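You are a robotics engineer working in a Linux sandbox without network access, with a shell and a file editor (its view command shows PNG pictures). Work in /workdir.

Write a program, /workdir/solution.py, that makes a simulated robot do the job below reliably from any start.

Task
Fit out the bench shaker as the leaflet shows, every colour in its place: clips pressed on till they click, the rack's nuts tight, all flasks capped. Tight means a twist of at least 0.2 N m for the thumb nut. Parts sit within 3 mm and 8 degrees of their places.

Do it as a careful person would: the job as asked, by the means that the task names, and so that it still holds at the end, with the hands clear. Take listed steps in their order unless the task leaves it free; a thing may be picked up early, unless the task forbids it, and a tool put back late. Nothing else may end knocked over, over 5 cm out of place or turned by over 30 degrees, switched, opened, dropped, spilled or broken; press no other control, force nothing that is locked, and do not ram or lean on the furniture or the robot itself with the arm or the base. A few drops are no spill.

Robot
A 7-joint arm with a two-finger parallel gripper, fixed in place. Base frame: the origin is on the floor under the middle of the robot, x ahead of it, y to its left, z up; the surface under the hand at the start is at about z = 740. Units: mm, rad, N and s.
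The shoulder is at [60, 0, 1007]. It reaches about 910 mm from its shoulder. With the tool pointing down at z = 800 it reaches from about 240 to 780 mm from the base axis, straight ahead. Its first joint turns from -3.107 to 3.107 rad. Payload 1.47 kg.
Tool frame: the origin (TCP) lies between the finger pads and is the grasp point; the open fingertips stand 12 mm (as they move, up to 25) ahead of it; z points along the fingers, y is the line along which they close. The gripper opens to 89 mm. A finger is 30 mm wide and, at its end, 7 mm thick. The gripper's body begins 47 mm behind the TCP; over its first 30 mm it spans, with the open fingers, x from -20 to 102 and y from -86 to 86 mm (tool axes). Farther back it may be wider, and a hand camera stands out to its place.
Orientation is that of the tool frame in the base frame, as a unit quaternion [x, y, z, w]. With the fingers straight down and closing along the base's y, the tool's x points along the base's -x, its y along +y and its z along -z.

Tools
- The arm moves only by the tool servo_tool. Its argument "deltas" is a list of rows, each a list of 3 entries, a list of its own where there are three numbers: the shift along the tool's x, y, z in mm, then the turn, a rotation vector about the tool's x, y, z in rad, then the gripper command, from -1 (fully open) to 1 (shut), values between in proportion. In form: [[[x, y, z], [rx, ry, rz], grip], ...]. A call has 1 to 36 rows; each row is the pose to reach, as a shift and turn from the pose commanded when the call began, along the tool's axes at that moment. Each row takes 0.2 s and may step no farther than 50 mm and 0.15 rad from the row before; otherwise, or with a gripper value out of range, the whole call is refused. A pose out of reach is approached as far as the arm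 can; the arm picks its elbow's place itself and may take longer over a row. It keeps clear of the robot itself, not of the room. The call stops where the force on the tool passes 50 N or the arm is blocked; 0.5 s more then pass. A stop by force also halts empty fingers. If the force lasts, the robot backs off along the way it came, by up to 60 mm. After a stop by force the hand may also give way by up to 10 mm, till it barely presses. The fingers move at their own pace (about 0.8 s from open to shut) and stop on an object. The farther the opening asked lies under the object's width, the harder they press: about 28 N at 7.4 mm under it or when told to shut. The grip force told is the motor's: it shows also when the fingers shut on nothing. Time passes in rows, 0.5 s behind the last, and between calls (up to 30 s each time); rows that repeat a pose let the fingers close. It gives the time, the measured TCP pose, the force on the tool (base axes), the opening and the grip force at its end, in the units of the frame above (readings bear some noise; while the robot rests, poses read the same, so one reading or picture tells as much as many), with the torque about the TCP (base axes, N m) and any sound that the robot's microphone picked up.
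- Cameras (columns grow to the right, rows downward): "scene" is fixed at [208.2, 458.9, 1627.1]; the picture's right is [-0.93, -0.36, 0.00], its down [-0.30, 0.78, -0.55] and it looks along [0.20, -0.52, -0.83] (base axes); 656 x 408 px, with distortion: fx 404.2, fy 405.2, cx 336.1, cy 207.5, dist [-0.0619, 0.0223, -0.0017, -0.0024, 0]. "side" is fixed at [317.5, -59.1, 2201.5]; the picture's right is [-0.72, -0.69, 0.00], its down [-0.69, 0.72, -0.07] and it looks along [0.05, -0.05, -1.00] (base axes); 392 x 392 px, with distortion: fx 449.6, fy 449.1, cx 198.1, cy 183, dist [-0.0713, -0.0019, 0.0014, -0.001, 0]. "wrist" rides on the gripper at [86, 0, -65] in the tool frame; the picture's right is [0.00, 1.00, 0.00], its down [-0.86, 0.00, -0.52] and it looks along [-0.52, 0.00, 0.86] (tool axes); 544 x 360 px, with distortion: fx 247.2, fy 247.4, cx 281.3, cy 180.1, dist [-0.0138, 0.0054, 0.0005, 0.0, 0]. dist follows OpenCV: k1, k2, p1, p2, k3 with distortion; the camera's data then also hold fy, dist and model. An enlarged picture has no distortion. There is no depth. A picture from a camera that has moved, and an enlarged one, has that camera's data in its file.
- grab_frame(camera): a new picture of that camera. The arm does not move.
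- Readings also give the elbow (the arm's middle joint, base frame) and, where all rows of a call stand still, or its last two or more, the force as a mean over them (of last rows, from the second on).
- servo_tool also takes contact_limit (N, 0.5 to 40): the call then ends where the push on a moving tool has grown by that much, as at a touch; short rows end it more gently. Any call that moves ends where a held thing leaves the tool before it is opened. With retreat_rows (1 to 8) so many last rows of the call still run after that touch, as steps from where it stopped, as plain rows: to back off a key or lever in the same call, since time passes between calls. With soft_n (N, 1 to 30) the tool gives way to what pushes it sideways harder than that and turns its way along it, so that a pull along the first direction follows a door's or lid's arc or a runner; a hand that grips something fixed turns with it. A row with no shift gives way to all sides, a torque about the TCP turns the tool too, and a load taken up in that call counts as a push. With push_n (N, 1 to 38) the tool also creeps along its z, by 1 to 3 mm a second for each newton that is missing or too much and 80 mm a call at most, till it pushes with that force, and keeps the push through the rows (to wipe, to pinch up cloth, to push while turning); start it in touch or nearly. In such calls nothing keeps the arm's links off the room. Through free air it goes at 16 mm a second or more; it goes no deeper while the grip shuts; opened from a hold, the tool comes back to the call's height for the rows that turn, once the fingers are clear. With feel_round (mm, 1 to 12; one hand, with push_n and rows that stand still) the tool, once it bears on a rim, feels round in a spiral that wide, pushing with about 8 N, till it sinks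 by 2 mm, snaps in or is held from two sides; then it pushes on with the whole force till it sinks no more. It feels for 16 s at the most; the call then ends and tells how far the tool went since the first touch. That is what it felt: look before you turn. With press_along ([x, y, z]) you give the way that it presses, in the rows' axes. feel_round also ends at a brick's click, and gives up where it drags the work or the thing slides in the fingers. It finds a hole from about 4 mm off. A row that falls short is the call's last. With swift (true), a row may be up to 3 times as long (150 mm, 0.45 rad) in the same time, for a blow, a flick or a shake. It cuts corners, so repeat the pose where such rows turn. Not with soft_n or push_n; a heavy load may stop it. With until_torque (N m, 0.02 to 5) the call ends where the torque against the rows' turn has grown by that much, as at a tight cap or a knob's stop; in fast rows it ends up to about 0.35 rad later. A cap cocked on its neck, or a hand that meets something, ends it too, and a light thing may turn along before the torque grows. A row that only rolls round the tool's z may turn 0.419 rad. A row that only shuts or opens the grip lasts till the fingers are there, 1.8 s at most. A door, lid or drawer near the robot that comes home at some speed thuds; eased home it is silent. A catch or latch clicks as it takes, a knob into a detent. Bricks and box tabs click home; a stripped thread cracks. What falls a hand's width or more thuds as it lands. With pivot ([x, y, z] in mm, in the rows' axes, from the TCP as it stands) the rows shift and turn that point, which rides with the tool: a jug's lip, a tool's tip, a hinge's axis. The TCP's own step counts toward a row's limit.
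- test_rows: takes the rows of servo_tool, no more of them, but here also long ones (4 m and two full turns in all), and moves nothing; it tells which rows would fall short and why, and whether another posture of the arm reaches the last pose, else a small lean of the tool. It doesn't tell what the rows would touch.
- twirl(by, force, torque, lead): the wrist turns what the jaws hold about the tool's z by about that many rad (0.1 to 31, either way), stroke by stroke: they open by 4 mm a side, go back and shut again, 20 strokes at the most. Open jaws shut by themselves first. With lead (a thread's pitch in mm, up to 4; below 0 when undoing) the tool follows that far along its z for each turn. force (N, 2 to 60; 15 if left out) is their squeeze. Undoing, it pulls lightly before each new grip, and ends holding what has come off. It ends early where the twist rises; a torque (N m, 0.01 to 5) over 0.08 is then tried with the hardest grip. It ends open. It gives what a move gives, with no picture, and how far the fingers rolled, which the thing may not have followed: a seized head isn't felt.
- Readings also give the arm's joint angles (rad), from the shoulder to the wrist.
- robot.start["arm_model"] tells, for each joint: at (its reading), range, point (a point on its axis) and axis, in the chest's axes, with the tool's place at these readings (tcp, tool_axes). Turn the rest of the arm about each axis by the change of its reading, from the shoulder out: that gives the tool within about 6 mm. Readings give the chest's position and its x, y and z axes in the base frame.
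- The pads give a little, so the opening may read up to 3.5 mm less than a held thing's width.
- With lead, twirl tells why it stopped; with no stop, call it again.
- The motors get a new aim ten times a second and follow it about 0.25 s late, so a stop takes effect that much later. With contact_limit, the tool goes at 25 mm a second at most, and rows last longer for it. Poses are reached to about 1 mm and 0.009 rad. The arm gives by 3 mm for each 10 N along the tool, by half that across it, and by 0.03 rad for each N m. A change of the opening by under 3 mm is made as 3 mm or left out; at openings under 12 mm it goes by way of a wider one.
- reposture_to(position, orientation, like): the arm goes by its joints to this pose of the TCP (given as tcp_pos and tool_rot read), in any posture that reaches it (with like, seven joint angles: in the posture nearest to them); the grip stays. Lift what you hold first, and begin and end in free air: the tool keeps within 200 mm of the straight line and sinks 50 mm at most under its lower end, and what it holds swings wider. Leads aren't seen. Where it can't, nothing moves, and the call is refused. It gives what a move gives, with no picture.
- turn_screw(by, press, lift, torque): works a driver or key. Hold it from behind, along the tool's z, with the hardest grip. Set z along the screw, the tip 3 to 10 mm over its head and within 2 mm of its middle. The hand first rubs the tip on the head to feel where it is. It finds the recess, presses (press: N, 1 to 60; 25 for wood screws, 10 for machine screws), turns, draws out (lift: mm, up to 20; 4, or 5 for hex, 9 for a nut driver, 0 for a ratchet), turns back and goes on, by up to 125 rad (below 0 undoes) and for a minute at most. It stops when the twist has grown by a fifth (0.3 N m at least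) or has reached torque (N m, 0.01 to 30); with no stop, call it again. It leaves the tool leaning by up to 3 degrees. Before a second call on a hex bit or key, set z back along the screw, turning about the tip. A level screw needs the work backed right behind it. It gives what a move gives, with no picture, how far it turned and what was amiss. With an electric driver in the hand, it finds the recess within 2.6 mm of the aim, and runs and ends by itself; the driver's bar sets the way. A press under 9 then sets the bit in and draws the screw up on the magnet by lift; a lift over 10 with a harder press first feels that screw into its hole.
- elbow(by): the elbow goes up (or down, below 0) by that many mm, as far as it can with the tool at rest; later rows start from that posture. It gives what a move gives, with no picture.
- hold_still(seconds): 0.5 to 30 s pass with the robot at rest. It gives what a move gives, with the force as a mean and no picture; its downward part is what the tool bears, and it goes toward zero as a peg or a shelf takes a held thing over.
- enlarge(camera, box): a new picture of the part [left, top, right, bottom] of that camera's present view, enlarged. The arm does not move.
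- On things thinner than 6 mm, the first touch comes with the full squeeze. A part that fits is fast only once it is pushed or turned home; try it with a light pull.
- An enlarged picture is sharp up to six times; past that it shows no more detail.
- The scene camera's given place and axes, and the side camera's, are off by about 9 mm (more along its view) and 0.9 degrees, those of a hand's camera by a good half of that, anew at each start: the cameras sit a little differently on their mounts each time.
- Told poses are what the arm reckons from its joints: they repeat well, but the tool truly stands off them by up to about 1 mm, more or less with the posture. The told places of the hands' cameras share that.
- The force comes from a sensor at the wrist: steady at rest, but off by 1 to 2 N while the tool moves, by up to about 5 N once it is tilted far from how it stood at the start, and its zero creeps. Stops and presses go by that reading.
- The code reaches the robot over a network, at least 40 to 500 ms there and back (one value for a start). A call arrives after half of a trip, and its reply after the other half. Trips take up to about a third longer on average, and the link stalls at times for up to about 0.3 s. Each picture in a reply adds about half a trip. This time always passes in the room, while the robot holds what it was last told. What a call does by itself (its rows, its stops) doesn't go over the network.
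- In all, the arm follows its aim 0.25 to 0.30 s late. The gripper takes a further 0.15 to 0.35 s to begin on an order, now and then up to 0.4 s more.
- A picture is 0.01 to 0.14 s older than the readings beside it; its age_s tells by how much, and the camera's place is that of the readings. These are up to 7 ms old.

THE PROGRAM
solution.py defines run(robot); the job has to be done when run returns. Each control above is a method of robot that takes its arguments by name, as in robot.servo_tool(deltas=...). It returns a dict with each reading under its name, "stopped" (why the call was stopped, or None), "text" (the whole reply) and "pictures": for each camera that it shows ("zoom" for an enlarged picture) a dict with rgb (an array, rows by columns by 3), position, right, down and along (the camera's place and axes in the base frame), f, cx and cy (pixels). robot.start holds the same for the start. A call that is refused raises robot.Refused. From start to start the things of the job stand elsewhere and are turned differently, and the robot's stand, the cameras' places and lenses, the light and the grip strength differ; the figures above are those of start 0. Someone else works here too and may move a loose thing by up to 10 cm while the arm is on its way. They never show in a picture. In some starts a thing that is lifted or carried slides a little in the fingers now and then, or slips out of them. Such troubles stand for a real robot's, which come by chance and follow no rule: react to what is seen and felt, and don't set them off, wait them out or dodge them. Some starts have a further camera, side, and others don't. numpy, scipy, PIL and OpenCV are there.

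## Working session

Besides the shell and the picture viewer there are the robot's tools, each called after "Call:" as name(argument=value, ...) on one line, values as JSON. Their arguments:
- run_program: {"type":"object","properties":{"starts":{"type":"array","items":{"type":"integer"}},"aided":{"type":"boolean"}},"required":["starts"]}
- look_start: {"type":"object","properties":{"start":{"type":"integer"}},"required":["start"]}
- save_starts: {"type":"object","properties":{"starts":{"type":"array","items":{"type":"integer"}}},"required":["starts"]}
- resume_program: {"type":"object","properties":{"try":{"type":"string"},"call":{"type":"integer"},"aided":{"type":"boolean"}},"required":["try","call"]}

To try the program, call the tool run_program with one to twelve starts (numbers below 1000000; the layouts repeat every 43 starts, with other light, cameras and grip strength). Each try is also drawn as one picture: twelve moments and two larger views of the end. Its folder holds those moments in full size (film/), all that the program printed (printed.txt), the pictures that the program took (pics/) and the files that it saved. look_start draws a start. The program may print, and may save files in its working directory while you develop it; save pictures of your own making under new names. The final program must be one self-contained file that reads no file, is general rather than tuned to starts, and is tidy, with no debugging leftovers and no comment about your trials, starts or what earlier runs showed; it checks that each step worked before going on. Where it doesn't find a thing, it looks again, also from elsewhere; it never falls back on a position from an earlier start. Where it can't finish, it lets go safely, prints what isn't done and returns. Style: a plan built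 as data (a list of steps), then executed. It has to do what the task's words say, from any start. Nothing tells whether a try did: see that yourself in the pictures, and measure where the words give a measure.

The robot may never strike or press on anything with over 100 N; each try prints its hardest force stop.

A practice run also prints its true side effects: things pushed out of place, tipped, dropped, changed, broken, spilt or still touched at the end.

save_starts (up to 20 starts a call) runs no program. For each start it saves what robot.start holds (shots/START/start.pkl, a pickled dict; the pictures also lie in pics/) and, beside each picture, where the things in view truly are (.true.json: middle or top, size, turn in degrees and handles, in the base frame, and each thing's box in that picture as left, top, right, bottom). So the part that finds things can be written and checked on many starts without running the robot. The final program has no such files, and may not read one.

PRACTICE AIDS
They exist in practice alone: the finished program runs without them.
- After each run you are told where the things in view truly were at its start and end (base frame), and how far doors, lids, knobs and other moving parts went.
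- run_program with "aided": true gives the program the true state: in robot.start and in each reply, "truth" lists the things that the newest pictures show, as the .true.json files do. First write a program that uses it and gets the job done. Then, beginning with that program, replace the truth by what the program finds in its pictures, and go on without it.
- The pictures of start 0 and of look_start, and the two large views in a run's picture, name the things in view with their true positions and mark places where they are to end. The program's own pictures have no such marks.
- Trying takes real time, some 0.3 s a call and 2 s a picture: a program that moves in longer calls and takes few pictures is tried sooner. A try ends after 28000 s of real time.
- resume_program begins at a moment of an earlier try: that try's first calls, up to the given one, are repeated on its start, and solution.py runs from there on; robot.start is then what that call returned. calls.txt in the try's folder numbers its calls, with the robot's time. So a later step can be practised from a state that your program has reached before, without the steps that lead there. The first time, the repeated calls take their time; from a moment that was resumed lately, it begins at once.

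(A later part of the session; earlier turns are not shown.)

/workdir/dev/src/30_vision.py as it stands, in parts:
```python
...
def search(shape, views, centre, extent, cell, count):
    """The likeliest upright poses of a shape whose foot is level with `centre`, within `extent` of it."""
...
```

Call:
run_program(starts=[26,18,10,3,42,30,6,34,5,15], aided=true)

```text
start 26: the program ran to its end; ended at 1341 s after 503 calls; force stops 0; side effects: none; picture: runs/013_start26/film.png
truly, at the start (base frame, mm): shaker tube rack middle [292.0, 556.0, 760.0], turned 45.0 degrees; white culture tube middle [383.0, 545.0, 794.0], turned -45.0 degrees; orange culture tube middle [264.0, 426.0, 794.0], turned -45.0 degrees; purple culture tube middle [422.0, 585.0, 794.0], turned -45.0 degrees; pink culture tube middle [343.0, 506.0, 794.0], turned -45.0 degrees; black culture tube middle [303.0, 466.0, 794.0], turned -45.0 degrees; red taped flask middle [918.0, 79.0, 784.0], turned -45.0 degrees; red slip cap middle [312.0, 373.0, 756.0], turned -45.0 degrees; yellow taped flask middle [659.0, 41.0, 784.0], turned -45.0 degrees; yellow slip cap middle [393.0, 453.0, 756.0], turned -45.0 degrees; green taped flask middle [808.0, 189.0, 784.0], turned -45.0 degrees; green slip cap middle [788.0, 60.0, 756.0], turned -45.0 degrees; blue taped flask middle [769.0, -69.0, 784.0], turned -45.0 degrees; blue slip cap middle [352.0, 413.0, 756.0], turned -45.0 degrees; thumb nut middle [438.0, 498.0, 765.0], turned -45.0 degrees; thumb nut middle [477.0, 538.0, 765.0], turned -45.0 degrees
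truly, at the end (base frame, mm): shaker tube rack middle [646.0, 362.0, 830.0], turned 135.0 degrees; white culture tube middle [605.0, 402.0, 869.0], turned -15.0 degrees; orange culture tube middle [627.0, 382.0, 869.0], turned -150.0 degrees; purple culture tube middle [645.0, 362.0, 869.0], turned -75.0 degrees; pink culture tube middle [665.0, 341.0, 869.0], turned -60.0 degrees; black culture tube middle [685.0, 322.0, 869.0], turned -76.0 degrees; red taped flask middle [496.0, 379.0, 862.0], turned -15.0 degrees; red slip cap middle [496.0, 379.0, 893.0], turned -15.0 degrees; yellow taped flask middle [550.0, 324.0, 862.0], turned -15.0 degrees; yellow slip cap middle [550.0, 324.0, 893.0], turned -15.0 degrees; green taped flask middle [606.0, 268.0, 862.0], turned -30.0 degrees; green slip cap middle [607.0, 269.0, 893.0], turned -30.0 degrees; blue taped flask middle [661.0, 213.0, 862.0], turned -15.0 degrees; blue slip cap middle [661.0, 213.0, 893.0], turned -165.0 degrees; thumb nut middle [711.0, 296.0, 840.0], turned 24.0 degrees; thumb nut middle [579.0, 428.0, 840.0], turned 49.0 degrees
mount the blue flask: it has not come up with the hand
not done: []

start 18: the program ran to its end; ended at 108 s after 36 calls; force stops 0; side effects: none; picture: runs/013_start18/film.png
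truly, at the start (base frame, mm): shaker tube rack middle [147.0, 700.0, 760.0], turned 44.0 degrees; white culture tube middle [238.0, 688.0, 794.0], turned -46.0 degrees; orange culture tube middle [118.0, 570.0, 794.0], turned -46.0 degrees; purple culture tube middle [278.0, 727.0, 794.0], turned -46.0 degrees; pink culture tube middle [198.0, 649.0, 794.0], turned -46.0 degrees; black culture tube middle [158.0, 610.0, 794.0], turned -46.0 degrees; red taped flask middle [761.0, 211.0, 784.0], turned -45.0 degrees; red slip cap middle [165.0, 516.0, 756.0], turned -46.0 degrees; yellow taped flask middle [502.0, 173.0, 784.0], turned -45.0 degrees; yellow slip cap middle [247.0, 596.0, 756.0], turned -46.0 degrees; green taped flask middle [651.0, 321.0, 784.0], turned -45.0 degrees; green slip cap middle [632.0, 192.0, 756.0], turned -45.0 degrees; blue taped flask middle [612.0, 63.0, 784.0], turned -45.0 degrees; blue slip cap middle [206.0, 556.0, 756.0], turned -46.0 degrees; thumb nut middle [293.0, 641.0, 765.0], turned -46.0 degrees; thumb nut middle [333.0, 680.0, 765.0], turned -46.0 degrees
truly, at the end (base frame, mm): shaker tube rack middle [147.0, 700.0, 760.0], turned 44.0 degrees; white culture tube middle [238.0, 688.0, 794.0], turned -46.0 degrees; orange culture tube middle [118.0, 570.0, 794.0], turned -46.0 degrees; purple culture tube middle [278.0, 727.0, 794.0], turned -46.0 degrees; pink culture tube middle [198.0, 649.0, 794.0], turned -46.0 degrees; black culture tube middle [158.0, 610.0, 794.0], turned -46.0 degrees; red taped flask middle [761.0, 211.0, 784.0], turned -45.0 degrees; red slip cap middle [165.0, 516.0, 756.0], turned -46.0 degrees; yellow taped flask middle [502.0, 173.0, 784.0], turned -45.0 degrees; yellow slip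 cap middle [247.0, 596.0, 756.0], turned -46.0 degrees; green taped flask middle [651.0, 321.0, 784.0], turned -45.0 degrees; green slip cap middle [632.0, 192.0, 756.0], turned -45.0 degrees; blue taped flask middle [612.0, 63.0, 784.0], turned -45.0 degrees; blue slip cap middle [206.0, 556.0, 756.0], turned -46.0 degrees; thumb nut middle [293.0, 641.0, 765.0], turned -46.0 degrees; thumb nut middle [333.0, 680.0, 765.0], turned -46.0 degrees
CRASH ile "solution.py", line 816, in visit
    self.travel(tool)
    ~~~~~~~~~~~^^^^^^
  File "solution.py", line 806, in travel
    raise Trouble(f'the arm has not got where it was sent ({arm.reply["stopped"] or "out of reach"})')
<run_path>.Trouble: the arm has not got where it was sent (out of reach)

start 10: the program ran to its end; ended at 1461 s after 506 calls; force stops 1, the hardest at 60 N; side effects: none; picture: runs/013_start10/film.png
truly, at the start (base frame, mm): shaker tube rack middle [444.0, 177.0, 760.0], turned 1.0 degrees; white culture tube middle [502.0, 106.0, 794.0], turned -89.0 degrees; orange culture tube middle [334.0, 102.0, 794.0], turned -89.0 degrees; purple culture tube middle [558.0, 108.0, 794.0], turned -89.0 degrees; pink culture tube middle [446.0, 105.0, 794.0], turned -89.0 degrees; black culture tube middle [390.0, 104.0, 794.0], turned -89.0 degrees; red taped flask middle [555.0, -593.0, 784.0], turned -90.0 degrees; red slip cap middle [331.0, 30.0, 756.0], turned -89.0 degrees; yellow taped flask middle [345.0, -437.0, 784.0], turned -90.0 degrees; yellow slip cap middle [445.0, 33.0, 756.0], turned -89.0 degrees; green taped flask middle [555.0, -437.0, 784.0], turned -90.0 degrees; green slip cap middle [450.0, -515.0, 756.0], turned -90.0 degrees; blue taped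 flask middle [345.0, -593.0, 784.0], turned -90.0 degrees; blue slip cap middle [388.0, 31.0, 756.0], turned -89.0 degrees; thumb nut middle [509.0, 34.0, 765.0], turned -89.0 degrees; thumb nut middle [565.0, 36.0, 765.0], turned -89.0 degrees
truly, at the end (base frame, mm): shaker tube rack middle [562.0, -199.0, 830.0], turned -90.0 degrees; white culture tube middle [562.0, -144.0, 869.0], turned -119.0 degrees; orange culture tube middle [562.0, -172.0, 869.0], turned 46.0 degrees; purple culture tube middle [562.0, -200.0, 869.0], turned -119.0 degrees; pink culture tube middle [562.0, -228.0, 869.0], turned -134.0 degrees; black culture tube middle [562.0, -256.0, 869.0], turned -134.0 degrees; red taped flask middle [468.0, -83.0, 862.0], turned -45.0 degrees; red slip cap middle [468.0, -83.0, 893.0], turned -58.0 degrees; yellow taped flask middle [468.0, -161.0, 862.0], turned -60.0 degrees; yellow slip cap middle [468.0, -161.0, 893.0], turned 167.0 degrees; green taped flask middle [467.0, -239.0, 862.0], turned -74.0 degrees; green slip cap middle [468.0, -239.0, 893.0], turned -105.0 degrees; blue taped flask middle [467.0, -318.0, 862.0], turned -60.0 degrees; blue slip cap middle [468.0, -317.0, 893.0], turned -104.0 degrees; thumb nut middle [562.0, -293.0, 840.0], turned -128.0 degrees; thumb nut middle [562.0, -107.0, 840.0], turned -144.0 degrees
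not done: []

start 3: the program ran to its end; ended at 1171 s after 478 calls; force stops 0; side effects: none; picture: runs/013_start3/film.png
truly, at the start (base frame, mm): shaker tube rack middle [157.0, 696.0, 760.0], turned 43.0 degrees; white culture tube middle [247.0, 682.0, 794.0], turned -47.0 degrees; orange culture tube middle [125.0, 567.0, 794.0], turned -47.0 degrees; purple culture tube middle [288.0, 721.0, 794.0], turned -47.0 degrees; pink culture tube middle [206.0, 644.0, 794.0], turned -47.0 degrees; black culture tube middle [166.0, 605.0, 794.0], turned -47.0 degrees; red taped flask middle [776.0, 220.0, 784.0], turned -45.0 degrees; red slip cap middle [172.0, 512.0, 756.0], turned -47.0 degrees; yellow taped flask middle [518.0, 182.0, 784.0], turned -45.0 degrees; yellow slip cap middle [254.0, 590.0, 756.0], turned -47.0 degrees; green taped flask middle [666.0, 331.0, 784.0], turned -45.0 degrees; green slip cap middle [647.0, 201.0, 756.0], turned -45.0 degrees; blue taped flask middle [628.0, 72.0, 784.0], turned -45.0 degrees; blue slip cap middle [213.0, 551.0, 756.0], turned -47.0 degrees; thumb nut middle [301.0, 634.0, 765.0], turned -47.0 degrees; thumb nut middle [342.0, 673.0, 765.0], turned -47.0 degrees
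truly, at the end (base frame, mm): shaker tube rack middle [503.0, 504.0, 830.0], turned -45.0 degrees; white culture tube middle [464.0, 543.0, 869.0], turned -62.0 degrees; orange culture tube middle [484.0, 523.0, 869.0], turned -137.0 degrees; purple culture tube middle [503.0, 503.0, 869.0], turned 44.0 degrees; pink culture tube middle [523.0, 485.0, 869.0], turned -61.0 degrees; black culture tube middle [543.0, 465.0, 869.0], turned -77.0 degrees; red taped flask middle [354.0, 520.0, 862.0], turned 0.0 degrees; red slip cap middle [354.0, 520.0, 893.0], turned -16.0 degrees; yellow taped flask middle [410.0, 465.0, 862.0], turned -15.0 degrees; yellow slip cap middle [410.0, 465.0, 893.0], turned -62.0 degrees; green taped flask middle [464.0, 410.0, 862.0], turned -30.0 degrees; green slip cap middle [464.0, 410.0, 893.0], turned 0.0 degrees; blue taped flask middle [520.0, 354.0, 862.0], turned -15.0 degrees; blue slip cap middle [520.0, 355.0, 893.0], turned -32.0 degrees; thumb nut middle [569.0, 438.0, 840.0], turned -89.0 degrees; thumb nut middle [438.0, 569.0, 840.0], turned -118.0 degrees
not done: []

start 42: the program ran to its end; ended at 1575 s after 577 calls; force stops 0; side effects: none; picture: runs/013_start42/film.png
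truly, at the start (base frame, mm): shaker tube rack middle [447.0, 382.0, 760.0], turned 2.0 degrees; white culture tube middle [506.0, 312.0, 794.0], turned -88.0 degrees; orange culture tube middle [338.0, 306.0, 794.0], turned -88.0 degrees; purple culture tube middle [561.0, 314.0, 794.0], turned -88.0 degrees; pink culture tube middle [450.0, 310.0, 794.0], turned -88.0 degrees; black culture tube middle [394.0, 308.0, 794.0], turned -88.0 degrees; red taped flask middle [553.0, -381.0, 784.0], turned -87.0 degrees; red slip cap middle [336.0, 234.0, 756.0], turned -88.0 degrees; yellow taped flask middle [336.0, -235.0, 784.0], turned -87.0 degrees; yellow slip cap middle [450.0, 238.0, 756.0], turned -88.0 degrees; green taped flask middle [546.0, -225.0, 784.0], turned -87.0 degrees; green slip cap middle [445.0, -308.0, 756.0], turned -87.0 degrees; blue taped flask middle [344.0, -391.0, 784.0], turned -87.0 degrees; blue slip cap middle [393.0, 236.0, 756.0], turned -88.0 degrees; thumb nut middle [514.0, 240.0, 765.0], turned -88.0 degrees; thumb nut middle [570.0, 242.0, 765.0], turned -88.0 degrees
truly, at the end (base frame, mm): shaker tube rack middle [561.0, -1.0, 830.0], turned -90.0 degrees; white culture tube middle [562.0, 56.0, 869.0], turned -118.0 degrees; orange culture tube middle [562.0, 27.0, 869.0], turned -148.0 degrees; purple culture tube middle [562.0, -1.0, 869.0], turned -108.0 degrees; pink culture tube middle [562.0, -28.0, 869.0], turned -133.0 degrees; black culture tube middle [562.0, -57.0, 869.0], turned -133.0 degrees; red taped flask middle [468.0, 118.0, 862.0], turned -27.0 degrees; red slip cap middle [469.0, 118.0, 893.0], turned -118.0 degrees; yellow taped flask middle [469.0, 40.0, 862.0], turned -43.0 degrees; yellow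 slip cap middle [469.0, 39.0, 893.0], turned -103.0 degrees; green taped flask middle [562.0, -290.0, 763.0], turned 169.0 degrees; green slip cap middle [445.0, -308.0, 756.0], turned -87.0 degrees; blue taped flask middle [469.0, -116.0, 862.0], turned -39.0 degrees; blue slip cap middle [469.0, -117.0, 893.0], turned -104.0 degrees; thumb nut middle [562.0, -93.0, 840.0], turned -142.0 degrees; thumb nut middle [562.0, 93.0, 840.0], turned -129.0 degrees
mount the green flask: the arm has not got where it was sent (stopped in row 8: the held thing left the tool; the commanded pose is now the measured one)
mount the green flask: it has not been found
mount the green flask: it has not been found
not done: ['mount the green flask', 'mount the green cap']

start 30: the program ran to its end; ended at 1857 s after 644 calls; force stops 0; side effects: none; picture: runs/013_start30/film.png
truly, at the start (base frame, mm): shaker tube rack middle [257.0, 592.0, 760.0], turned 45.0 degrees; white culture tube middle [347.0, 580.0, 794.0], turned -45.0 degrees; orange culture tube middle [228.0, 462.0, 794.0], turned -45.0 degrees; purple culture tube middle [387.0, 620.0, 794.0], turned -45.0 degrees; pink culture tube middle [308.0, 541.0, 794.0], turned -45.0 degrees; black culture tube middle [268.0, 501.0, 794.0], turned -45.0 degrees; red taped flask middle [882.0, 114.0, 784.0], turned -45.0 degrees; red slip cap middle [277.0, 408.0, 756.0], turned -45.0 degrees; yellow taped flask middle [624.0, 76.0, 784.0], turned -45.0 degrees; yellow slip cap middle [357.0, 489.0, 756.0], turned -45.0 degrees; green taped flask middle [772.0, 225.0, 784.0], turned -45.0 degrees; green slip cap middle [753.0, 95.0, 756.0], turned -45.0 degrees; blue taped flask middle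 [734.0, -34.0, 784.0], turned -45.0 degrees; blue slip cap middle [317.0, 448.0, 756.0], turned -45.0 degrees; thumb nut middle [402.0, 534.0, 765.0], turned -45.0 degrees; thumb nut middle [442.0, 573.0, 765.0], turned -45.0 degrees
truly, at the end (base frame, mm): shaker tube rack middle [611.0, 397.0, 830.0], turned 135.0 degrees; white culture tube middle [570.0, 438.0, 869.0], turned 30.0 degrees; orange culture tube middle [590.0, 418.0, 869.0], turned -135.0 degrees; purple culture tube middle [610.0, 398.0, 869.0], turned -150.0 degrees; pink culture tube middle [630.0, 377.0, 869.0], turned -45.0 degrees; black culture tube middle [650.0, 358.0, 869.0], turned -90.0 degrees; red taped flask middle [461.0, 414.0, 862.0], turned 0.0 degrees; red slip cap middle [461.0, 414.0, 893.0], turned -90.0 degrees; yellow taped flask middle [515.0, 359.0, 862.0], turned -15.0 degrees; yellow slip cap middle [516.0, 359.0, 893.0], turned -105.0 degrees; green taped flask middle [571.0, 303.0, 862.0], turned -30.0 degrees; green slip cap middle [572.0, 304.0, 893.0], turned 15.0 degrees; blue taped flask middle [734.0, -34.0, 784.0], turned -45.0 degrees; blue slip cap middle [317.0, 448.0, 756.0], turned -45.0 degrees; thumb nut middle [675.0, 332.0, 840.0], turned -86.0 degrees; thumb nut middle [544.0, 463.0, 840.0], turned -101.0 degrees
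mount the clip: the arm has not got where it was sent (stopped in row 9: the held thing left the tool; the commanded pose is now the measured one)
mount the clip: it has not been found
mount the clip: it has not been found
mount the clip: it has not been found
not done: ['mount the clip', 'press the clip', 'mount the blue flask', 'mount the blue cap']

start 6: the program ran to its end; ended at 1227 s after 478 calls; force stops 1, the hardest at 50 N; side effects: none; picture: runs/013_start6/film.png
truly, at the start (base frame, mm): shaker tube rack middle [216.0, 618.0, 760.0], turned 49.0 degrees; white culture tube middle [307.0, 612.0, 794.0], turned -41.0 degrees; orange culture tube middle [196.0, 486.0, 794.0], turned -41.0 degrees; purple culture tube middle [345.0, 654.0, 794.0], turned -41.0 degrees; pink culture tube middle [270.0, 570.0, 794.0], turned -41.0 degrees; black culture tube middle [233.0, 528.0, 794.0], turned -41.0 degrees; red taped flask middle [811.0, 116.0, 784.0], turned -46.0 degrees; red slip cap middle [248.0, 436.0, 756.0], turned -41.0 degrees; yellow taped flask middle [552.0, 84.0, 784.0], turned -46.0 degrees; yellow slip cap middle [323.0, 521.0, 756.0], turned -41.0 degrees; green taped flask middle [703.0, 229.0, 784.0], turned -46.0 degrees; green slip cap middle [681.0, 100.0, 756.0], turned -46.0 degrees; blue taped flask middle [660.0, -29.0, 784.0], turned -46.0 degrees; blue slip cap middle [285.0, 478.0, 756.0], turned -41.0 degrees; thumb nut middle [365.0, 569.0, 765.0], turned -41.0 degrees; thumb nut middle [403.0, 611.0, 765.0], turned -41.0 degrees
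truly, at the end (base frame, mm): shaker tube rack middle [574.0, 433.0, 830.0], turned -45.0 degrees; white culture tube middle [535.0, 473.0, 869.0], turned -27.0 degrees; orange culture tube middle [555.0, 453.0, 869.0], turned -132.0 degrees; purple culture tube middle [574.0, 433.0, 869.0], turned -147.0 degrees; pink culture tube middle [594.0, 414.0, 869.0], turned 124.0 degrees; black culture tube middle [614.0, 393.0, 869.0], turned 108.0 degrees; red taped flask middle [425.0, 450.0, 862.0], turned -6.0 degrees; red slip cap middle [426.0, 450.0, 893.0], turned 18.0 degrees; yellow taped flask middle [481.0, 394.0, 862.0], turned -17.0 degrees; yellow slip cap middle [481.0, 395.0, 893.0], turned 17.0 degrees; green taped flask middle [535.0, 338.0, 862.0], turned -31.0 degrees; green slip cap middle [535.0, 339.0, 893.0], turned -16.0 degrees; blue taped flask middle [591.0, 284.0, 862.0], turned -17.0 degrees; blue slip cap middle [591.0, 283.0, 893.0], turned -162.0 degrees; thumb nut middle [640.0, 367.0, 840.0], turned 21.0 degrees; thumb nut middle [509.0, 498.0, 840.0], turned -98.0 degrees
not done: []

start 34: the program ran to its end; ended at 397 s after 174 calls; force stops 0; side effects: sk clip0 is still touched; sk clip3 is still touched; picture: runs/013_start34/film.png
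truly, at the start (base frame, mm): shaker tube rack middle [249.0, 520.0, 760.0], turned 49.0 degrees; white culture tube middle [341.0, 515.0, 794.0], turned -41.0 degrees; orange culture tube middle [230.0, 388.0, 794.0], turned -41.0 degrees; purple culture tube middle [377.0, 557.0, 794.0], turned -41.0 degrees; pink culture tube middle [304.0, 473.0, 794.0], turned -41.0 degrees; black culture tube middle [267.0, 431.0, 794.0], turned -41.0 degrees; red taped flask middle [882.0, 44.0, 784.0], turned -45.0 degrees; red slip cap middle [281.0, 338.0, 756.0], turned -41.0 degrees; yellow taped flask middle [624.0, 6.0, 784.0], turned -45.0 degrees; yellow slip cap middle [356.0, 424.0, 756.0], turned -41.0 degrees; green taped flask middle [772.0, 154.0, 784.0], turned -45.0 degrees; green slip cap middle [753.0, 25.0, 756.0], turned -45.0 degrees; blue taped flask middle [734.0, -105.0, 784.0], turned -45.0 degrees; blue slip cap middle [319.0, 381.0, 756.0], turned -41.0 degrees; thumb nut middle [399.0, 472.0, 765.0], turned -41.0 degrees; thumb nut middle [436.0, 514.0, 765.0], turned -41.0 degrees
truly, at the end (base frame, mm): shaker tube rack middle [303.0, 538.0, 760.0], turned 48.0 degrees; white culture tube middle [341.0, 515.0, 794.0], turned -41.0 degrees; orange culture tube middle [230.0, 388.0, 794.0], turned -41.0 degrees; purple culture tube middle [377.0, 557.0, 794.0], turned -41.0 degrees; pink culture tube middle [304.0, 473.0, 794.0], turned -41.0 degrees; black culture tube middle [267.0, 431.0, 794.0], turned -41.0 degrees; red taped flask middle [882.0, 44.0, 784.0], turned -45.0 degrees; red slip cap middle [281.0, 338.0, 756.0], turned -41.0 degrees; yellow taped flask middle [624.0, 6.0, 784.0], turned -45.0 degrees; yellow slip cap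 middle [356.0, 424.0, 756.0], turned -41.0 degrees; green taped flask middle [772.0, 154.0, 784.0], turned -45.0 degrees; green slip cap middle [753.0, 25.0, 756.0], turned -45.0 degrees; blue taped flask middle [734.0, -105.0, 784.0], turned -45.0 degrees; blue slip cap middle [319.0, 381.0, 756.0], turned -41.0 degrees; thumb nut middle [399.0, 472.0, 765.0], turned -41.0 degrees; thumb nut middle [436.0, 514.0, 765.0], turned -41.0 degrees
mount the rack: the hand cannot get at the rack
mount the rack: the hand cannot get at the rack
mount the rack: the hand cannot get at the rack
mount the clip: the arm has not got where it was sent (stopped in row 23: the held thing left the tool; the commanded pose is now the measured one)
mount the clip: the clip does not go down into its place
mount the clip: the clip does not go down into its place
not done: ['mount the rack', 'mount the nut', 'tighten the nut', 'mount the nut', 'tighten the nut', 'mount the clip', 'press the clip', 'mount the clip', 'press the clip', 'mount the clip', 'press the clip', 'mount the white tube', 'mount the orange tube', 'mount the purple tube', 'mount the pink tube', 'mount the black tube', 'mount the red flask', 'mount the yellow flask', 'mount the green flask', 'mount the blue flask', 'mount the red cap', 'mount the yellow cap', 'mount the green cap', 'mount the blue cap']

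start 5: the program ran to its end; ended at 1280 s after 519 calls; force stops 0; side effects: none; picture: runs/013_start5/film.png
truly, at the start (base frame, mm): shaker tube rack middle [221.0, 622.0, 760.0], turned 47.0 degrees; white culture tube middle [311.0, 615.0, 794.0], turned -43.0 degrees; orange culture tube middle [198.0, 491.0, 794.0], turned -43.0 degrees; purple culture tube middle [349.0, 656.0, 794.0], turned -43.0 degrees; pink culture tube middle [274.0, 574.0, 794.0], turned -43.0 degrees; black culture tube middle [236.0, 532.0, 794.0], turned -43.0 degrees; red taped flask middle [850.0, 143.0, 784.0], turned -45.0 degrees; red slip cap middle [248.0, 440.0, 756.0], turned -43.0 degrees; yellow taped flask middle [591.0, 104.0, 784.0], turned -45.0 degrees; yellow slip cap middle [325.0, 524.0, 756.0], turned -43.0 degrees; green taped flask middle [739.0, 253.0, 784.0], turned -45.0 degrees; green slip cap middle [721.0, 124.0, 756.0], turned -45.0 degrees; blue taped flask middle [702.0, -6.0, 784.0], turned -45.0 degrees; blue slip cap middle [287.0, 482.0, 756.0], turned -43.0 degrees; thumb nut middle [369.0, 571.0, 765.0], turned -43.0 degrees; thumb nut middle [406.0, 612.0, 765.0], turned -43.0 degrees
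truly, at the end (base frame, mm): shaker tube rack middle [574.0, 433.0, 830.0], turned -45.0 degrees; white culture tube middle [535.0, 472.0, 869.0], turned -133.0 degrees; orange culture tube middle [555.0, 453.0, 869.0], turned 151.0 degrees; purple culture tube middle [575.0, 432.0, 869.0], turned -163.0 degrees; pink culture tube middle [595.0, 413.0, 869.0], turned -58.0 degrees; black culture tube middle [614.0, 392.0, 869.0], turned -73.0 degrees; red taped flask middle [425.0, 448.0, 862.0], turned 0.0 degrees; red slip cap middle [426.0, 449.0, 893.0], turned -118.0 degrees; yellow taped flask middle [480.0, 394.0, 862.0], turned -16.0 degrees; yellow slip cap middle [481.0, 394.0, 893.0], turned -148.0 degrees; green taped flask middle [535.0, 338.0, 862.0], turned -30.0 degrees; green slip cap middle [536.0, 339.0, 893.0], turned -16.0 degrees; blue taped flask middle [590.0, 283.0, 862.0], turned -14.0 degrees; blue slip cap middle [590.0, 283.0, 893.0], turned -88.0 degrees; thumb nut middle [640.0, 367.0, 840.0], turned 21.0 degrees; thumb nut middle [509.0, 498.0, 840.0], turned -99.0 degrees
mount the purple tube: it has not been found
not done: []

start 15: the program ran to its end; ended at 1742 s after 614 calls; force stops 0; side effects: none; picture: runs/013_start15/film.png
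truly, at the start (base frame, mm): shaker tube rack middle [500.0, 187.0, 760.0], turned 0.0 degrees; white culture tube middle [556.0, 115.0, 794.0], turned -90.0 degrees; orange culture tube middle [388.0, 115.0, 794.0], turned -90.0 degrees; purple culture tube middle [612.0, 115.0, 794.0], turned -90.0 degrees; pink culture tube middle [500.0, 115.0, 794.0], turned -90.0 degrees; black culture tube middle [444.0, 115.0, 794.0], turned -90.0 degrees; red taped flask middle [587.0, -593.0, 784.0], turned -90.0 degrees; red slip cap middle [384.0, 43.0, 756.0], turned -90.0 degrees; yellow taped flask middle [377.0, -438.0, 784.0], turned -90.0 degrees; yellow slip cap middle [498.0, 43.0, 756.0], turned -90.0 degrees; green taped flask middle [587.0, -437.0, 784.0], turned -90.0 degrees; green slip cap middle [482.0, -516.0, 756.0], turned -90.0 degrees; blue taped flask middle [377.0, -594.0, 784.0], turned -90.0 degrees; blue slip cap middle [441.0, 43.0, 756.0], turned -90.0 degrees; thumb nut middle [562.0, 43.0, 765.0], turned -90.0 degrees; thumb nut middle [618.0, 43.0, 765.0], turned -90.0 degrees
truly, at the end (base frame, mm): shaker tube rack middle [612.0, -201.0, 830.0], turned -90.0 degrees; white culture tube middle [613.0, -145.0, 869.0], turned -120.0 degrees; orange culture tube middle [612.0, -172.0, 869.0], turned -135.0 degrees; purple culture tube middle [612.0, -200.0, 869.0], turned -120.0 degrees; pink culture tube middle [612.0, -228.0, 869.0], turned -135.0 degrees; black culture tube middle [613.0, -257.0, 869.0], turned -136.0 degrees; red taped flask middle [518.0, -83.0, 862.0], turned -40.0 degrees; red slip cap middle [519.0, -83.0, 893.0], turned -135.0 degrees; yellow taped flask middle [517.0, -162.0, 862.0], turned -60.0 degrees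; yellow slip cap middle [166.0, -1.0, 58.0], turned 10.0 degrees; green taped flask middle [518.0, -239.0, 862.0], turned -72.0 degrees; green slip cap middle [518.0, -240.0, 893.0], turned -75.0 degrees; blue taped flask middle [518.0, -317.0, 862.0], turned -60.0 degrees; blue slip cap middle [519.0, -317.0, 893.0], turned -16.0 degrees; thumb nut middle [612.0, -293.0, 840.0], turned -128.0 degrees; thumb nut middle [612.0, -107.0, 840.0], turned -144.0 degrees
mount the rack: the arm has not got where it was sent (stopped in row 5: the held thing left the tool; the commanded pose is now the measured one)
mount the yellow cap: it has not come up with the hand
mount the yellow cap: the arm has not got where it was sent (stopped in row 13: the held thing left the tool; the commanded pose is now the measured one)
mount the yellow cap: it has not been found
not done: ['mount the yellow cap']
```

```bash
cd /workdir; for s in 26 42 30 34 15; do echo "######## $s"; grep -n -B4 -A4 -E "TROUBLE" runs/013_start$s/log.txt | grep -v "changed by as much" | sed 's/array//g' | cut -c1-330 | grep -v "^--" | head -42; done
```

```text
######## 26
256-[1114 #387 v127] hover blue flask q 0.88 off [ 0.42 -0.19  0.83] true-est [-0.8, 0.5, -0.9] tilt 0
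257-[1119 #390 v128] low blue flask q 0.82 off [ 0.49 -0.02  0.25] tool off [-0.36 -1.18  1.14]
258-[1121 #391 v128] grip 21.8 27.5 [-1.0, 0.2, 0.2]
259-[1123 #392 v128]     servo_tool {} stopped in row 8: the held thing left the tool; the commande  [768.0, -68.8, 882.1] F [-0.9, -0.1, 0.4] op 0.0 []
260:[1123 #392 v128] TROUBLE it has not come up with the hand
261-[1125 #393 v128] LOST blue flask [769.41 -68.75 800.71]
262-[1125 #394 v129] [{'name': 'blue taped flask', 'centre': [759.0, -65.0, 784.0], 'size': [51.0, 51.0, 80.0], 'yaw': -44.0, 'tilt': 0, 'foot_top_z': [744.0, 824.0]}]
263-[1153 #405 v132] spot [('blue flask', 0.89, [760.0, -65.0, 744.0])]
264-[1153 #405 v132] ===== mount the blue flask
######## 42
251-[1074 #367 v121] low green flask q 0.68 off [-0.17 -0.6   0.65] tool off [-0.41 -0.53  0.75]
252-[1076 #368 v121] grip 21.9 27.9 [0.4, 0.3, 0.1]
253-[1078 #369 v121] put green flask cost 0.0 twist 95.0
254-[1081 #370 v121]     servo_tool {} stopped in row 8: the held thing left the tool; the commande thud [475.2, -153.1, 952.4] F [0.4, 0.0, 0.5] op 0.0 []
255:[1081 #370 v121] TROUBLE the arm has not got where it was sent (stopped in row 8: the held thing left the tool; the commanded pose is now the measured one)
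256-[1082 #371 v121] LOST green flask [ 475.27 -153.39  872.16]
257-[1082 #372 v122] [{'name': 'green taped flask', 'centre': [562.0, -290.0, 763.0], 'size': [51.0, 51.0, 80.0], 'yaw': 169.0, 'tilt': 102, 'foot_top_z': [719.0, 806.0]}]
258-[1109 #383 v125] spot []
259-[1155 #401 v131] spot []
260-[1211 #420 v139] spot []
261-[1211 #420 v139] ===== mount the green flask
262:[1215 #421 v139] TROUBLE it has not been found
263-[1261 #440 v145] spot []
264-[1318 #459 v153] spot []
265-[1318 #459 v153] ===== mount the green flask
266:[1321 #460 v153] TROUBLE it has not been found
267-[1367 #479 v159] spot []
268-[1424 #498 v167] spot []
269-[1424 #498 v167] ===== mount the blue flask
270-[1428 #499 v167] grasp blue flask lean,along (0, 0) cost 0.0 twist 54.0
######## 30
65-[610 #122 v40] low clip q 0.82 off [-0.1  -0.06  0.31] tool off [-0.6   0.01 -0.09]
66-[613 #123 v40] grip 59.6 27.9 [0.3, -0.6, -0.2]
67-[615 #124 v40] put clip cost 0.1 twist 89.0
68-[618 #125 v40]     servo_tool {} stopped in row 9: the held thing left the tool; the commande  [630.9, 262.7, 901.7] F [-0.2, -0.7, -0.7] op 0.0 []
69:[618 #125 v40] TROUBLE the arm has not got where it was sent (stopped in row 9: the held thing left the tool; the commanded pose is now the measured one)
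70-[620 #126 v40] LOST clip [631.21 262.23 866.5 ]
71-[620 #127 v41] []
72-[648 #138 v44] spot []
73-[699 #156 v50] spot []
143-[1068 #304 v98] pressed [ 0.21  0.64 -0.81] [-3.6, -1.9, 38.2]
144-[1069 #305 v98]     servo_tool {'push_n': 1, 'soft_n': 2} stopped in row 3: the held thing left the tool; the commande  [569.0, 303.3, 847.8] F [0.0, -1.2, 0.9] op 12.5 []
145-[1072 #306 v98] risen [-1.19 -0.26 54.29] [0.2, -0.9, 0.0]
146-[1072 #306 v98] ===== mount the clip
147:[1074 #307 v98] TROUBLE it has not been found
148-[1123 #326 v104] spot []
149-[1186 #347 v112] spot []
150-[1186 #347 v112] ===== mount the clip
151:[1192 #348 v112] TROUBLE it has not been found
152-[1242 #367 v118] spot []
153-[1304 #388 v126] spot []
154-[1304 #388 v126] ===== mount the clip
155:[1310 #389 v126] TROUBLE it has not been found
156-[1363 #408 v132] spot []
157-[1425 #429 v140] spot []
158-[1425 #429 v140] ===== mount the white tube
159-[1432 #430 v140] grasp white tube lean,along (5, 0) cost 1.7 twist 56.0
######## 34
9-[108 #40 v16] ===== mount the rack
10-[118 #41 v16] grasp rack lean,along (0, 28) cost 9.7 twist 157.0
11-[126 #44 v17] hover rack q 0.12 off [-0.  0.  0.] true-est [53.5, 17.2, 0.7] tilt 0
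12-[147 #53 v20] spot [('rack', 0.83, [303.0, 539.0, 743.0]), ('rack', 0.62, [322.0, 559.0, 744.0]), ('rack', 0.6, [285.0, 518.0, 744.0])]
13:[147 #53 v20] TROUBLE the hand cannot get at the rack
14-[151 #54 v20] ===== mount the rack
15:[152 #55 v20] TROUBLE the hand cannot get at the rack
16-[154 #56 v20] ===== mount the rack
17:[154 #57 v20] TROUBLE the hand cannot get at the rack
18-[156 #58 v20] ===== mount the clip
19-[158 #59 v20] grasp clip lean,along (0, 0) cost 1.0 twist 130.0
20-[165 #62 v21] hover clip q 0.83 off [-0.6   0.48 -0.41] 
21-[170 #65 v22] low clip q 0.78 off [ 0.05 -0.11  0.4 ] tool off [-0.14  0.59  0.32]
43-[219 #93 v30] low clip q 0.86 off [ 0.02 -0.21 -0.14] tool off [ 0.47 -0.1  -0.4 ]
44-[220 #94 v30] grip 60.1 27.7 [0.1, -0.3, -0.3]
45-[223 #95 v30] put clip cost 0.2 twist 284.0
46-[228 #96 v30]     servo_tool {} stopped in row 23: the held thing left the tool; the command  [525.3, 279.4, 910.2] F [-0.1, -0.1, -0.3] op 32.8 []
47:[228 #96 v30] TROUBLE the arm has not got where it was sent (stopped in row 23: the held thing left the tool; the commanded pose is now the measured one)
48-[229 #97 v30] LOST clip [516.63 288.53 870.59]
49-[229 #98 v31] []
50-[249 #108 v34] spot []
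51-[294 #126 v40] spot []
63-[378 #160 v54] shaker q 0.67 moved [ 0.09  0.13 -0.03] -0.02
64-[378 #160 v54] off [-0.61 -0.68 32.94]
66-[382 #162 v54] down [ 2.53  0.71 17.34] [ 0.3  -0.11 -0.4 ] [-1.0, 0.1, 0.8] [-0.06, -0.03, 0.0]
67:[384 #163 v54] TROUBLE the clip does not go down into its place
68-[385 #164 v54] ===== mount the clip
69-[385 #164 v54] put clip cost 0.0 twist 103.0
70-[387 #166 v55] load clip q 0.4 0.39 (([ 0.2, -0.1,  0. ]), ([0. , 0.4, 0. ])) (([0.3, 0. , 0.7]), ([-0. , -0.9,  0.2]))
71-[387 #167 v56] shaker q 0.68 moved [ 0.3  -0.04  0.12] 0.01
74-[390 #170 v58] shaker q 0.52 moved [-0.13  0.6   0.05] -0.07
75-[390 #170 v58] off [ 0.22 -0.37 17.63]
77-[394 #172 v58] down [ 0.8  -0.13 17.35] [-0.36  0.06 -0.03] [-0.7, 0.2, 0.1] [0.0, -0.03, 0.01]
78:[395 #173 v58] TROUBLE the clip does not go down into its place
79-[397 #174 v58] end; cpu 44 views 59
######## 15
12-[158 #49 v19] low rack q 0.63 off [ 0.22 -0.42  0.35] tool off [0.61 0.57 0.17]
13-[161 #50 v19] grip 30.0 28.3 [0.4, -0.5, 0.3]
14-[163 #51 v19] put rack cost 1.7 twist 107.0
15-[165 #52 v19]     servo_tool {} stopped in row 5: the held thing left the tool; the commande  [471.8, 186.5, 949.5] F [-0.1, -0.5, -0.4] op 0.0 []
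16:[165 #52 v19] TROUBLE the arm has not got where it was sent (stopped in row 5: the held thing left the tool; the commanded pose is now the measured one)
17-[167 #53 v19] LOST rack [499.52 186.41 914.97]
18-[167 #54 v20] [{'name': 'shaker tube rack', 'centre': [487.0, 178.0, 760.0], 'size': [212.0, 34.0, 33.0], 'yaw': 5.0, 'tilt': 0, 'foot_top_z': [744.0, 777.0]}]
19-[194 #65 v23] spot [('rack', 0.8, [487.0, 177.0, 744.0]), ('rack', 0.58, [459.0, 174.0, 744.0]), ('rack', 0.58, [515.0, 179.0, 744.0])]
20-[194 #65 v23] ===== mount the rack
304-[1339 #458 v153] hover yellow cap q 0.78 off [-0.19  0.52 -0.01] true-est [0.8, 0.3, -0.8] tilt 0
305-[1346 #461 v154] low yellow cap q 0.75 off [ 0.12 -0.03 -0.06] tool off [ 0.25  0.23 -0.7 ]
306-[1348 #462 v154] grip 28.8 27.6 [0.2, -0.5, 0.6]
307-[1350 #463 v154]     servo_tool {} stopped in row 7: the held thing left the tool; the commande  [496.9, 42.6, 833.6] F [0.3, -0.4, 0.5] op 0.0 []
308:[1350 #463 v154] TROUBLE it has not come up with the hand
309-[1352 #464 v154] LOST yellow cap [496.93  42.57 799.35]
310-[1352 #465 v155] [{'name': 'yellow slip cap', 'centre': [499.0, 39.0, 756.0], 'size': [29.0, 29.0, 25.0], 'yaw': -51.0, 'tilt': 0, 'foot_top_z': [744.0, 769.0]}]
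311-[1378 #476 v158] spot [('yellow cap', 0.83, [499.0, 38.0, 745.0])]
312-[1378 #476 v158] ===== mount the yellow cap
315-[1393 #482 v160] low yellow cap q 0.73 off [-0.37  0.25  0.05] tool off [ 0.12  0.96 -0.12]
316-[1395 #483 v160] grip 28.5 28.0 [0.1, -0.2, 0.5]
317-[1398 #484 v160] put yellow cap cost 1.5 twist 64.0
318-[1402 #485 v160]     servo_tool {} stopped in row 13: the held thing left the tool; the command thud [391.5, -42.1, 934.0] F [-0.2, -0.1, 0.4] op 0.0 []
319:[1402 #485 v160] TROUBLE the arm has not got where it was sent (stopped in row 13: the held thing left the tool; the commanded pose is now the measured one)
320-[1403 #486 v160]     servo_tool {}  thud [391.5, -42.1, 934.4] F [0.0, -0.4, 0.4] op 0.0 []
321-[1403 #486 v160] LOST yellow cap [391.36 -41.78 900.47]
322-[1403 #487 v161] [{'name': 'yellow slip cap', 'centre': [166.0, -1.0, 58.0], 'size': [29.0, 29.0, 25.0], 'yaw': 11.0, 'tilt': 2, 'foot_top_z': [45.0, 71.0]}]
323-[1432 #498 v164] spot []
324-[1482 #516 v170] spot []
325-[1542 #535 v178] spot []
326-[1542 #535 v178] ===== mount the yellow cap
327:[1545 #536 v178] TROUBLE it has not been found
328-[1595 #555 v184] spot []
329-[1656 #574 v192] spot []
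330-[1656 #574 v192] ===== mount the green cap
331-[1659 #575 v192] grasp green cap lean,along (0, 0) cost 1.2 twist 51.0
```

```bash
cd /workdir; for s in 10 6; do echo "######## $s"; grep -n -B3 -A3 -E "passed|50 N|force on the tool (was|rose|pass)" runs/013_start$s/log.txt | sed 's/array//g' | cut -c1-250; done; grep -h "servo_tool\|twirl" runs/013_start*/log.txt | sed -E 's/^\[[^]]*\] +//; s/\[[-0-9., ]+\]//g; s/op [0-9.]+//; s/row [0-9]+/row/; s/rolled: [0-9.]+//' | cut -c1-220 | sort | uniq -c | sort -rn; echo; grep -n -B6 -A3 TROUBLE runs/013_start5/log.txt | cut -c1-300; cat runs/013_start18/log.txt | cut -c1-200 | head; python3 - <<'E'
import re,glob
for f in sorted(glob.glob('/workdir/runs/013*/log.txt')):
    for l in open(f):
        m=re.search(r'load (.*) q (\S+) (\S+) ',l)
        if m and (float(m[3])>float(m[2])+.04 or float(m[2])<.45): print(f[18:26],l.replace('array','').strip()[:170])
        m=re.search(r'(hover|low|placed|over) (.*) q (\S+) off \[(.*?)\]',l)
        if m and (float(m[3])<.5 or max(abs(float(x)) for x in m[4].split())>2.2): print(f[18:26],l.strip()[:150])
        m=re.search(r'shaker q (\S+) moved \[(.*?)\]',l)
        if m and (float(m[1])<.45 or max(abs(float(x)) for x in m[2].split())>1.6): print(f[18:26],l.strip()[:150])
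E
```

```text
######## 10
100-[790 #192 v65] over clip lean 0 q 0.77 off [-0.02 -0.05  0.15]
101-[795 #194 v65]     servo_tool {'contact_limit': 4} stopped in row 5: the force on the tool changed by as much a  [467.5, -160.6, 848.1] F [-0.1, -0.7, 0.5] op 13.3 []
102-[795 #194 v65] touch [-0.12  0.09  0.27]
103:[798 #195 v65]     servo_tool {'push_n': 38, 'soft_n': 4} stopped in row 9: the force on the tool passed its limit at  snap [468.8, -160.3, 846.1] F [0.1, -1.0, 0.0] op 0.0 []
104-[798 #195 v65] pressed [ 1.18  0.39 -1.73] [0.1, -1.0, 0.0]
105-[801 #196 v65]     servo_tool {'push_n': 1, 'soft_n': 2}   [468.7, -160.6, 847.0] F [-0.5, -0.6, 2.1] op 12.8 []
106-[804 #197 v65] risen [ 0.68  0.09 54.17] [0.1, -0.6, -0.6]
######## 6
221-[984 #338 v110] load red flask q 0.75 0.75 (([ 0.3,  0. , -0.2]), ([-0. , -0.1, -0. ])) (([ 0.5,  0. , -0.5]), ([-0. , -0.2, -0. ]))
222-[984 #339 v111] shaker q 0.78 moved [-0.34 -0.22  0.01] 0.16
223-[984 #339 v111] off [ 0.65  0.22 28.73]
224:[990 #341 v111]     servo_tool {'contact_limit': 10} stopped in row 16: the force on the tool passed its limit at  [419.7, 446.9, 906.3] F [2.2, -2.5, -1.0] op 21.7 []
225-[990 #341 v111] down [0.86 1.79 0.58] [0.52 0.22 0.04] [2.2, -2.5, -1.0] [-0.14, -0.09, 0.01]
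226-[993 #344 v112] placed red flask q 0.87 off [1.08 1.07 0.02] true-est [0.0, 0.1, -0.4] tilt 0
227-[993 #344 v112] ===== mount the yellow flask
     63 servo_tool {'contact_limit': 10} stopped in row: the force on the tool changed by as much    F   []
     33 servo_tool {'contact_limit': 4} stopped in row: the force on the tool changed by as much a   F   []
     32 twirl {'by': 25, 'force': 15, 'torque': 0.32, 'lead': 1.25}    F   ['fingers ']
     31 servo_tool {'push_n': 38, 'soft_n': 4}  snap  F   []
     28 servo_tool {'contact_limit': 8} stopped in row: the force on the tool changed by as much    F   []
     18 servo_tool {'push_n': 1, 'soft_n': 2}    F   []
     16 twirl {'by': 25, 'force': 15, 'torque': 0.32, 'lead': 1.25} the twist at the wrist rose to the torque asked for   F   ['fingers ', 'stopped: the twist at the wrist rose to the torque asked for']
     14 servo_tool {'push_n': 1, 'soft_n': 2} stopped in row: the held thing left the tool; the commande   F   []
      5 servo_tool {'contact_limit': 10} stopped in row: the force on the tool changed by as much a   F   []
      4 servo_tool {} stopped in row: the held thing left the tool; the commande   F   []
      1 servo_tool {} stopped in row: the held thing left the tool; the commande thud  F   []
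      1 servo_tool {} stopped in row: the held thing left the tool; the command thud  F   []
      1 servo_tool {} stopped in row: the held thing left the tool; the command   F   []
      1 servo_tool {}  thud  F   []
      1 servo_tool {'push_n': 38, 'soft_n': 4} stopped in row: the force on the tool passed its limit at  snap  F   []
      1 servo_tool {'contact_limit': 4} stopped in row: the force on the tool changed by as much    F   []
      1 servo_tool {'contact_limit': 10} stopped in row: the force on the tool passed its limit at   F   []

170-[851 #278 v90] load orange tube q 0.64 0.64 (array([ 0.1,  0. , -0.1]), array([-0.1, -0.1, -0. ])) (array([ 0.1,  0. , -0.1]), array([-0.1, -0.1, -0. ]))
171-[851 #279 v91] shaker q 0.81 moved [ 0.11 -0.03  0.06] -0.03
172-[851 #279 v91] off [ 0.16  0.   34.44]
173-[858 #281 v91] down [-0.15 -0.63 -0.46] [-0.11  0.18 -0.37] [-1.6, -0.4, 6.5] [-0.07, 0.09, 0.02]
174-[862 #284 v92] placed orange tube q 0.8 off [-1.13 -0.39  0.21] true-est [-0.2, 0.7, -0.4] tilt 0
175-[862 #284 v92] ===== mount the purple tube
176:[863 #285 v92] TROUBLE it has not been found
177-[907 #304 v98] spot [('purple tube', 0.63, [349.0, 655.0, 743.0])]
178-[907 #304 v98] ===== mount the purple tube
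179-[909 #305 v98] grasp purple tube lean,along (5, 0) cost 8.0 twist 189.0
Traceback (most recent call last):
  File "solution.py", line 1296, in run
    try: _run(Counter(robot))
         ~~~~^^^^^^^^^^^^^^^^
  File "solution.py", line 1237, in run
    plan = make_plan(*fitter.prepare())
                      ~~~~~~~~~~~~~~^^
  File "solution.py", line 1029, in prepare
    bench.take_stock()
    ~~~~~~~~~~~~~~~~^^
start15/ [795 #199 v63] hover clip q 0.11 off [0. 0. 0.]
start15/ [1122 #350 v113] load black tube q 0.32 0.58 (([0. , 0. , 0.1]), ([-0.2,  0.9,  0. ])) (([-0.3,  0.1,  2.5]), ([-0.,  0., -0.]))
start30/ [794 #189 v61] load clip q 0.76 0.82 (([0.3, 0.3, 0.3]), ([-0.1, -0.5, -0.2])) (([0. , 0.6, 0.5]), ([ 0. , -0.4,  0.3]))
start30/ [858 #220 v71] load clip q 0.73 0.81 (([-0.1,  0.1,  0.1]), ([ 0. , -0.1,  0. ])) (([-0.4,  0.1,  0.6]), ([0.1, 0.2, 0.2]))
start30/ [895 #238 v75] hover clip q 0.1 off [0. 0. 0.]
start34/ [126 #44 v17] hover rack q 0.12 off [-0.  0.  0.] true-est [53.5, 17.2, 0.7] tilt 0
start34/ [376 #156 v51] load clip q 0.63 0.73 (([ 0.5, -0.1, -0.1]), ([-0.1,  0.1, -0.1])) (([ 0.2, -0.1,  0.5]), ([0. , 0.5, 0.1]))
start34/ [387 #166 v55] load clip q 0.4 0.39 (([ 0.2, -0.1,  0. ]), ([0. , 0.4, 0. ])) (([0.3, 0. , 0.7]), ([-0. , -0.9,  0.2]))
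start34/ [390 #169 v57] load clip q 0.39 0.42 (([ 0.2,  0.2, -0.2]), ([0. , 0.2, 0.1])) (([-6.1, -0.1, -4. ]), ([-0. ,  9.8,  0.3]))
start42/ [619 #125 v41] load clip q 0.17 0.63 (([ 1.1,  0.2, -0.1]), ([ 0. , -0.5, -0. ])) (([ 0.3,  0. , -5.9]), ([ 0.1,  0. , -0.1]))
start6/l [588 #125 v41] load clip q 0.66 0.72 (([ 0.3,  0.2, -0.4]), ([0.1, 0.2, 0.2])) (([ 0.9,  0. , -1. ]), ([-0. ,  0.3,  0.2]))
start6/l [905 #295 v94] load pink tube q 0.49 0.55 (([-0.1, -0.2, -0.1]), ([ 0.2, -0.3,  0. ])) (([-2.2, -0.2,  1.6]), ([0.2, 6.8, 0. ]))
start6/l [1112 #412 v137] shaker q 0.75 moved [-1.65 -0.13 -0.01] 0.22
```

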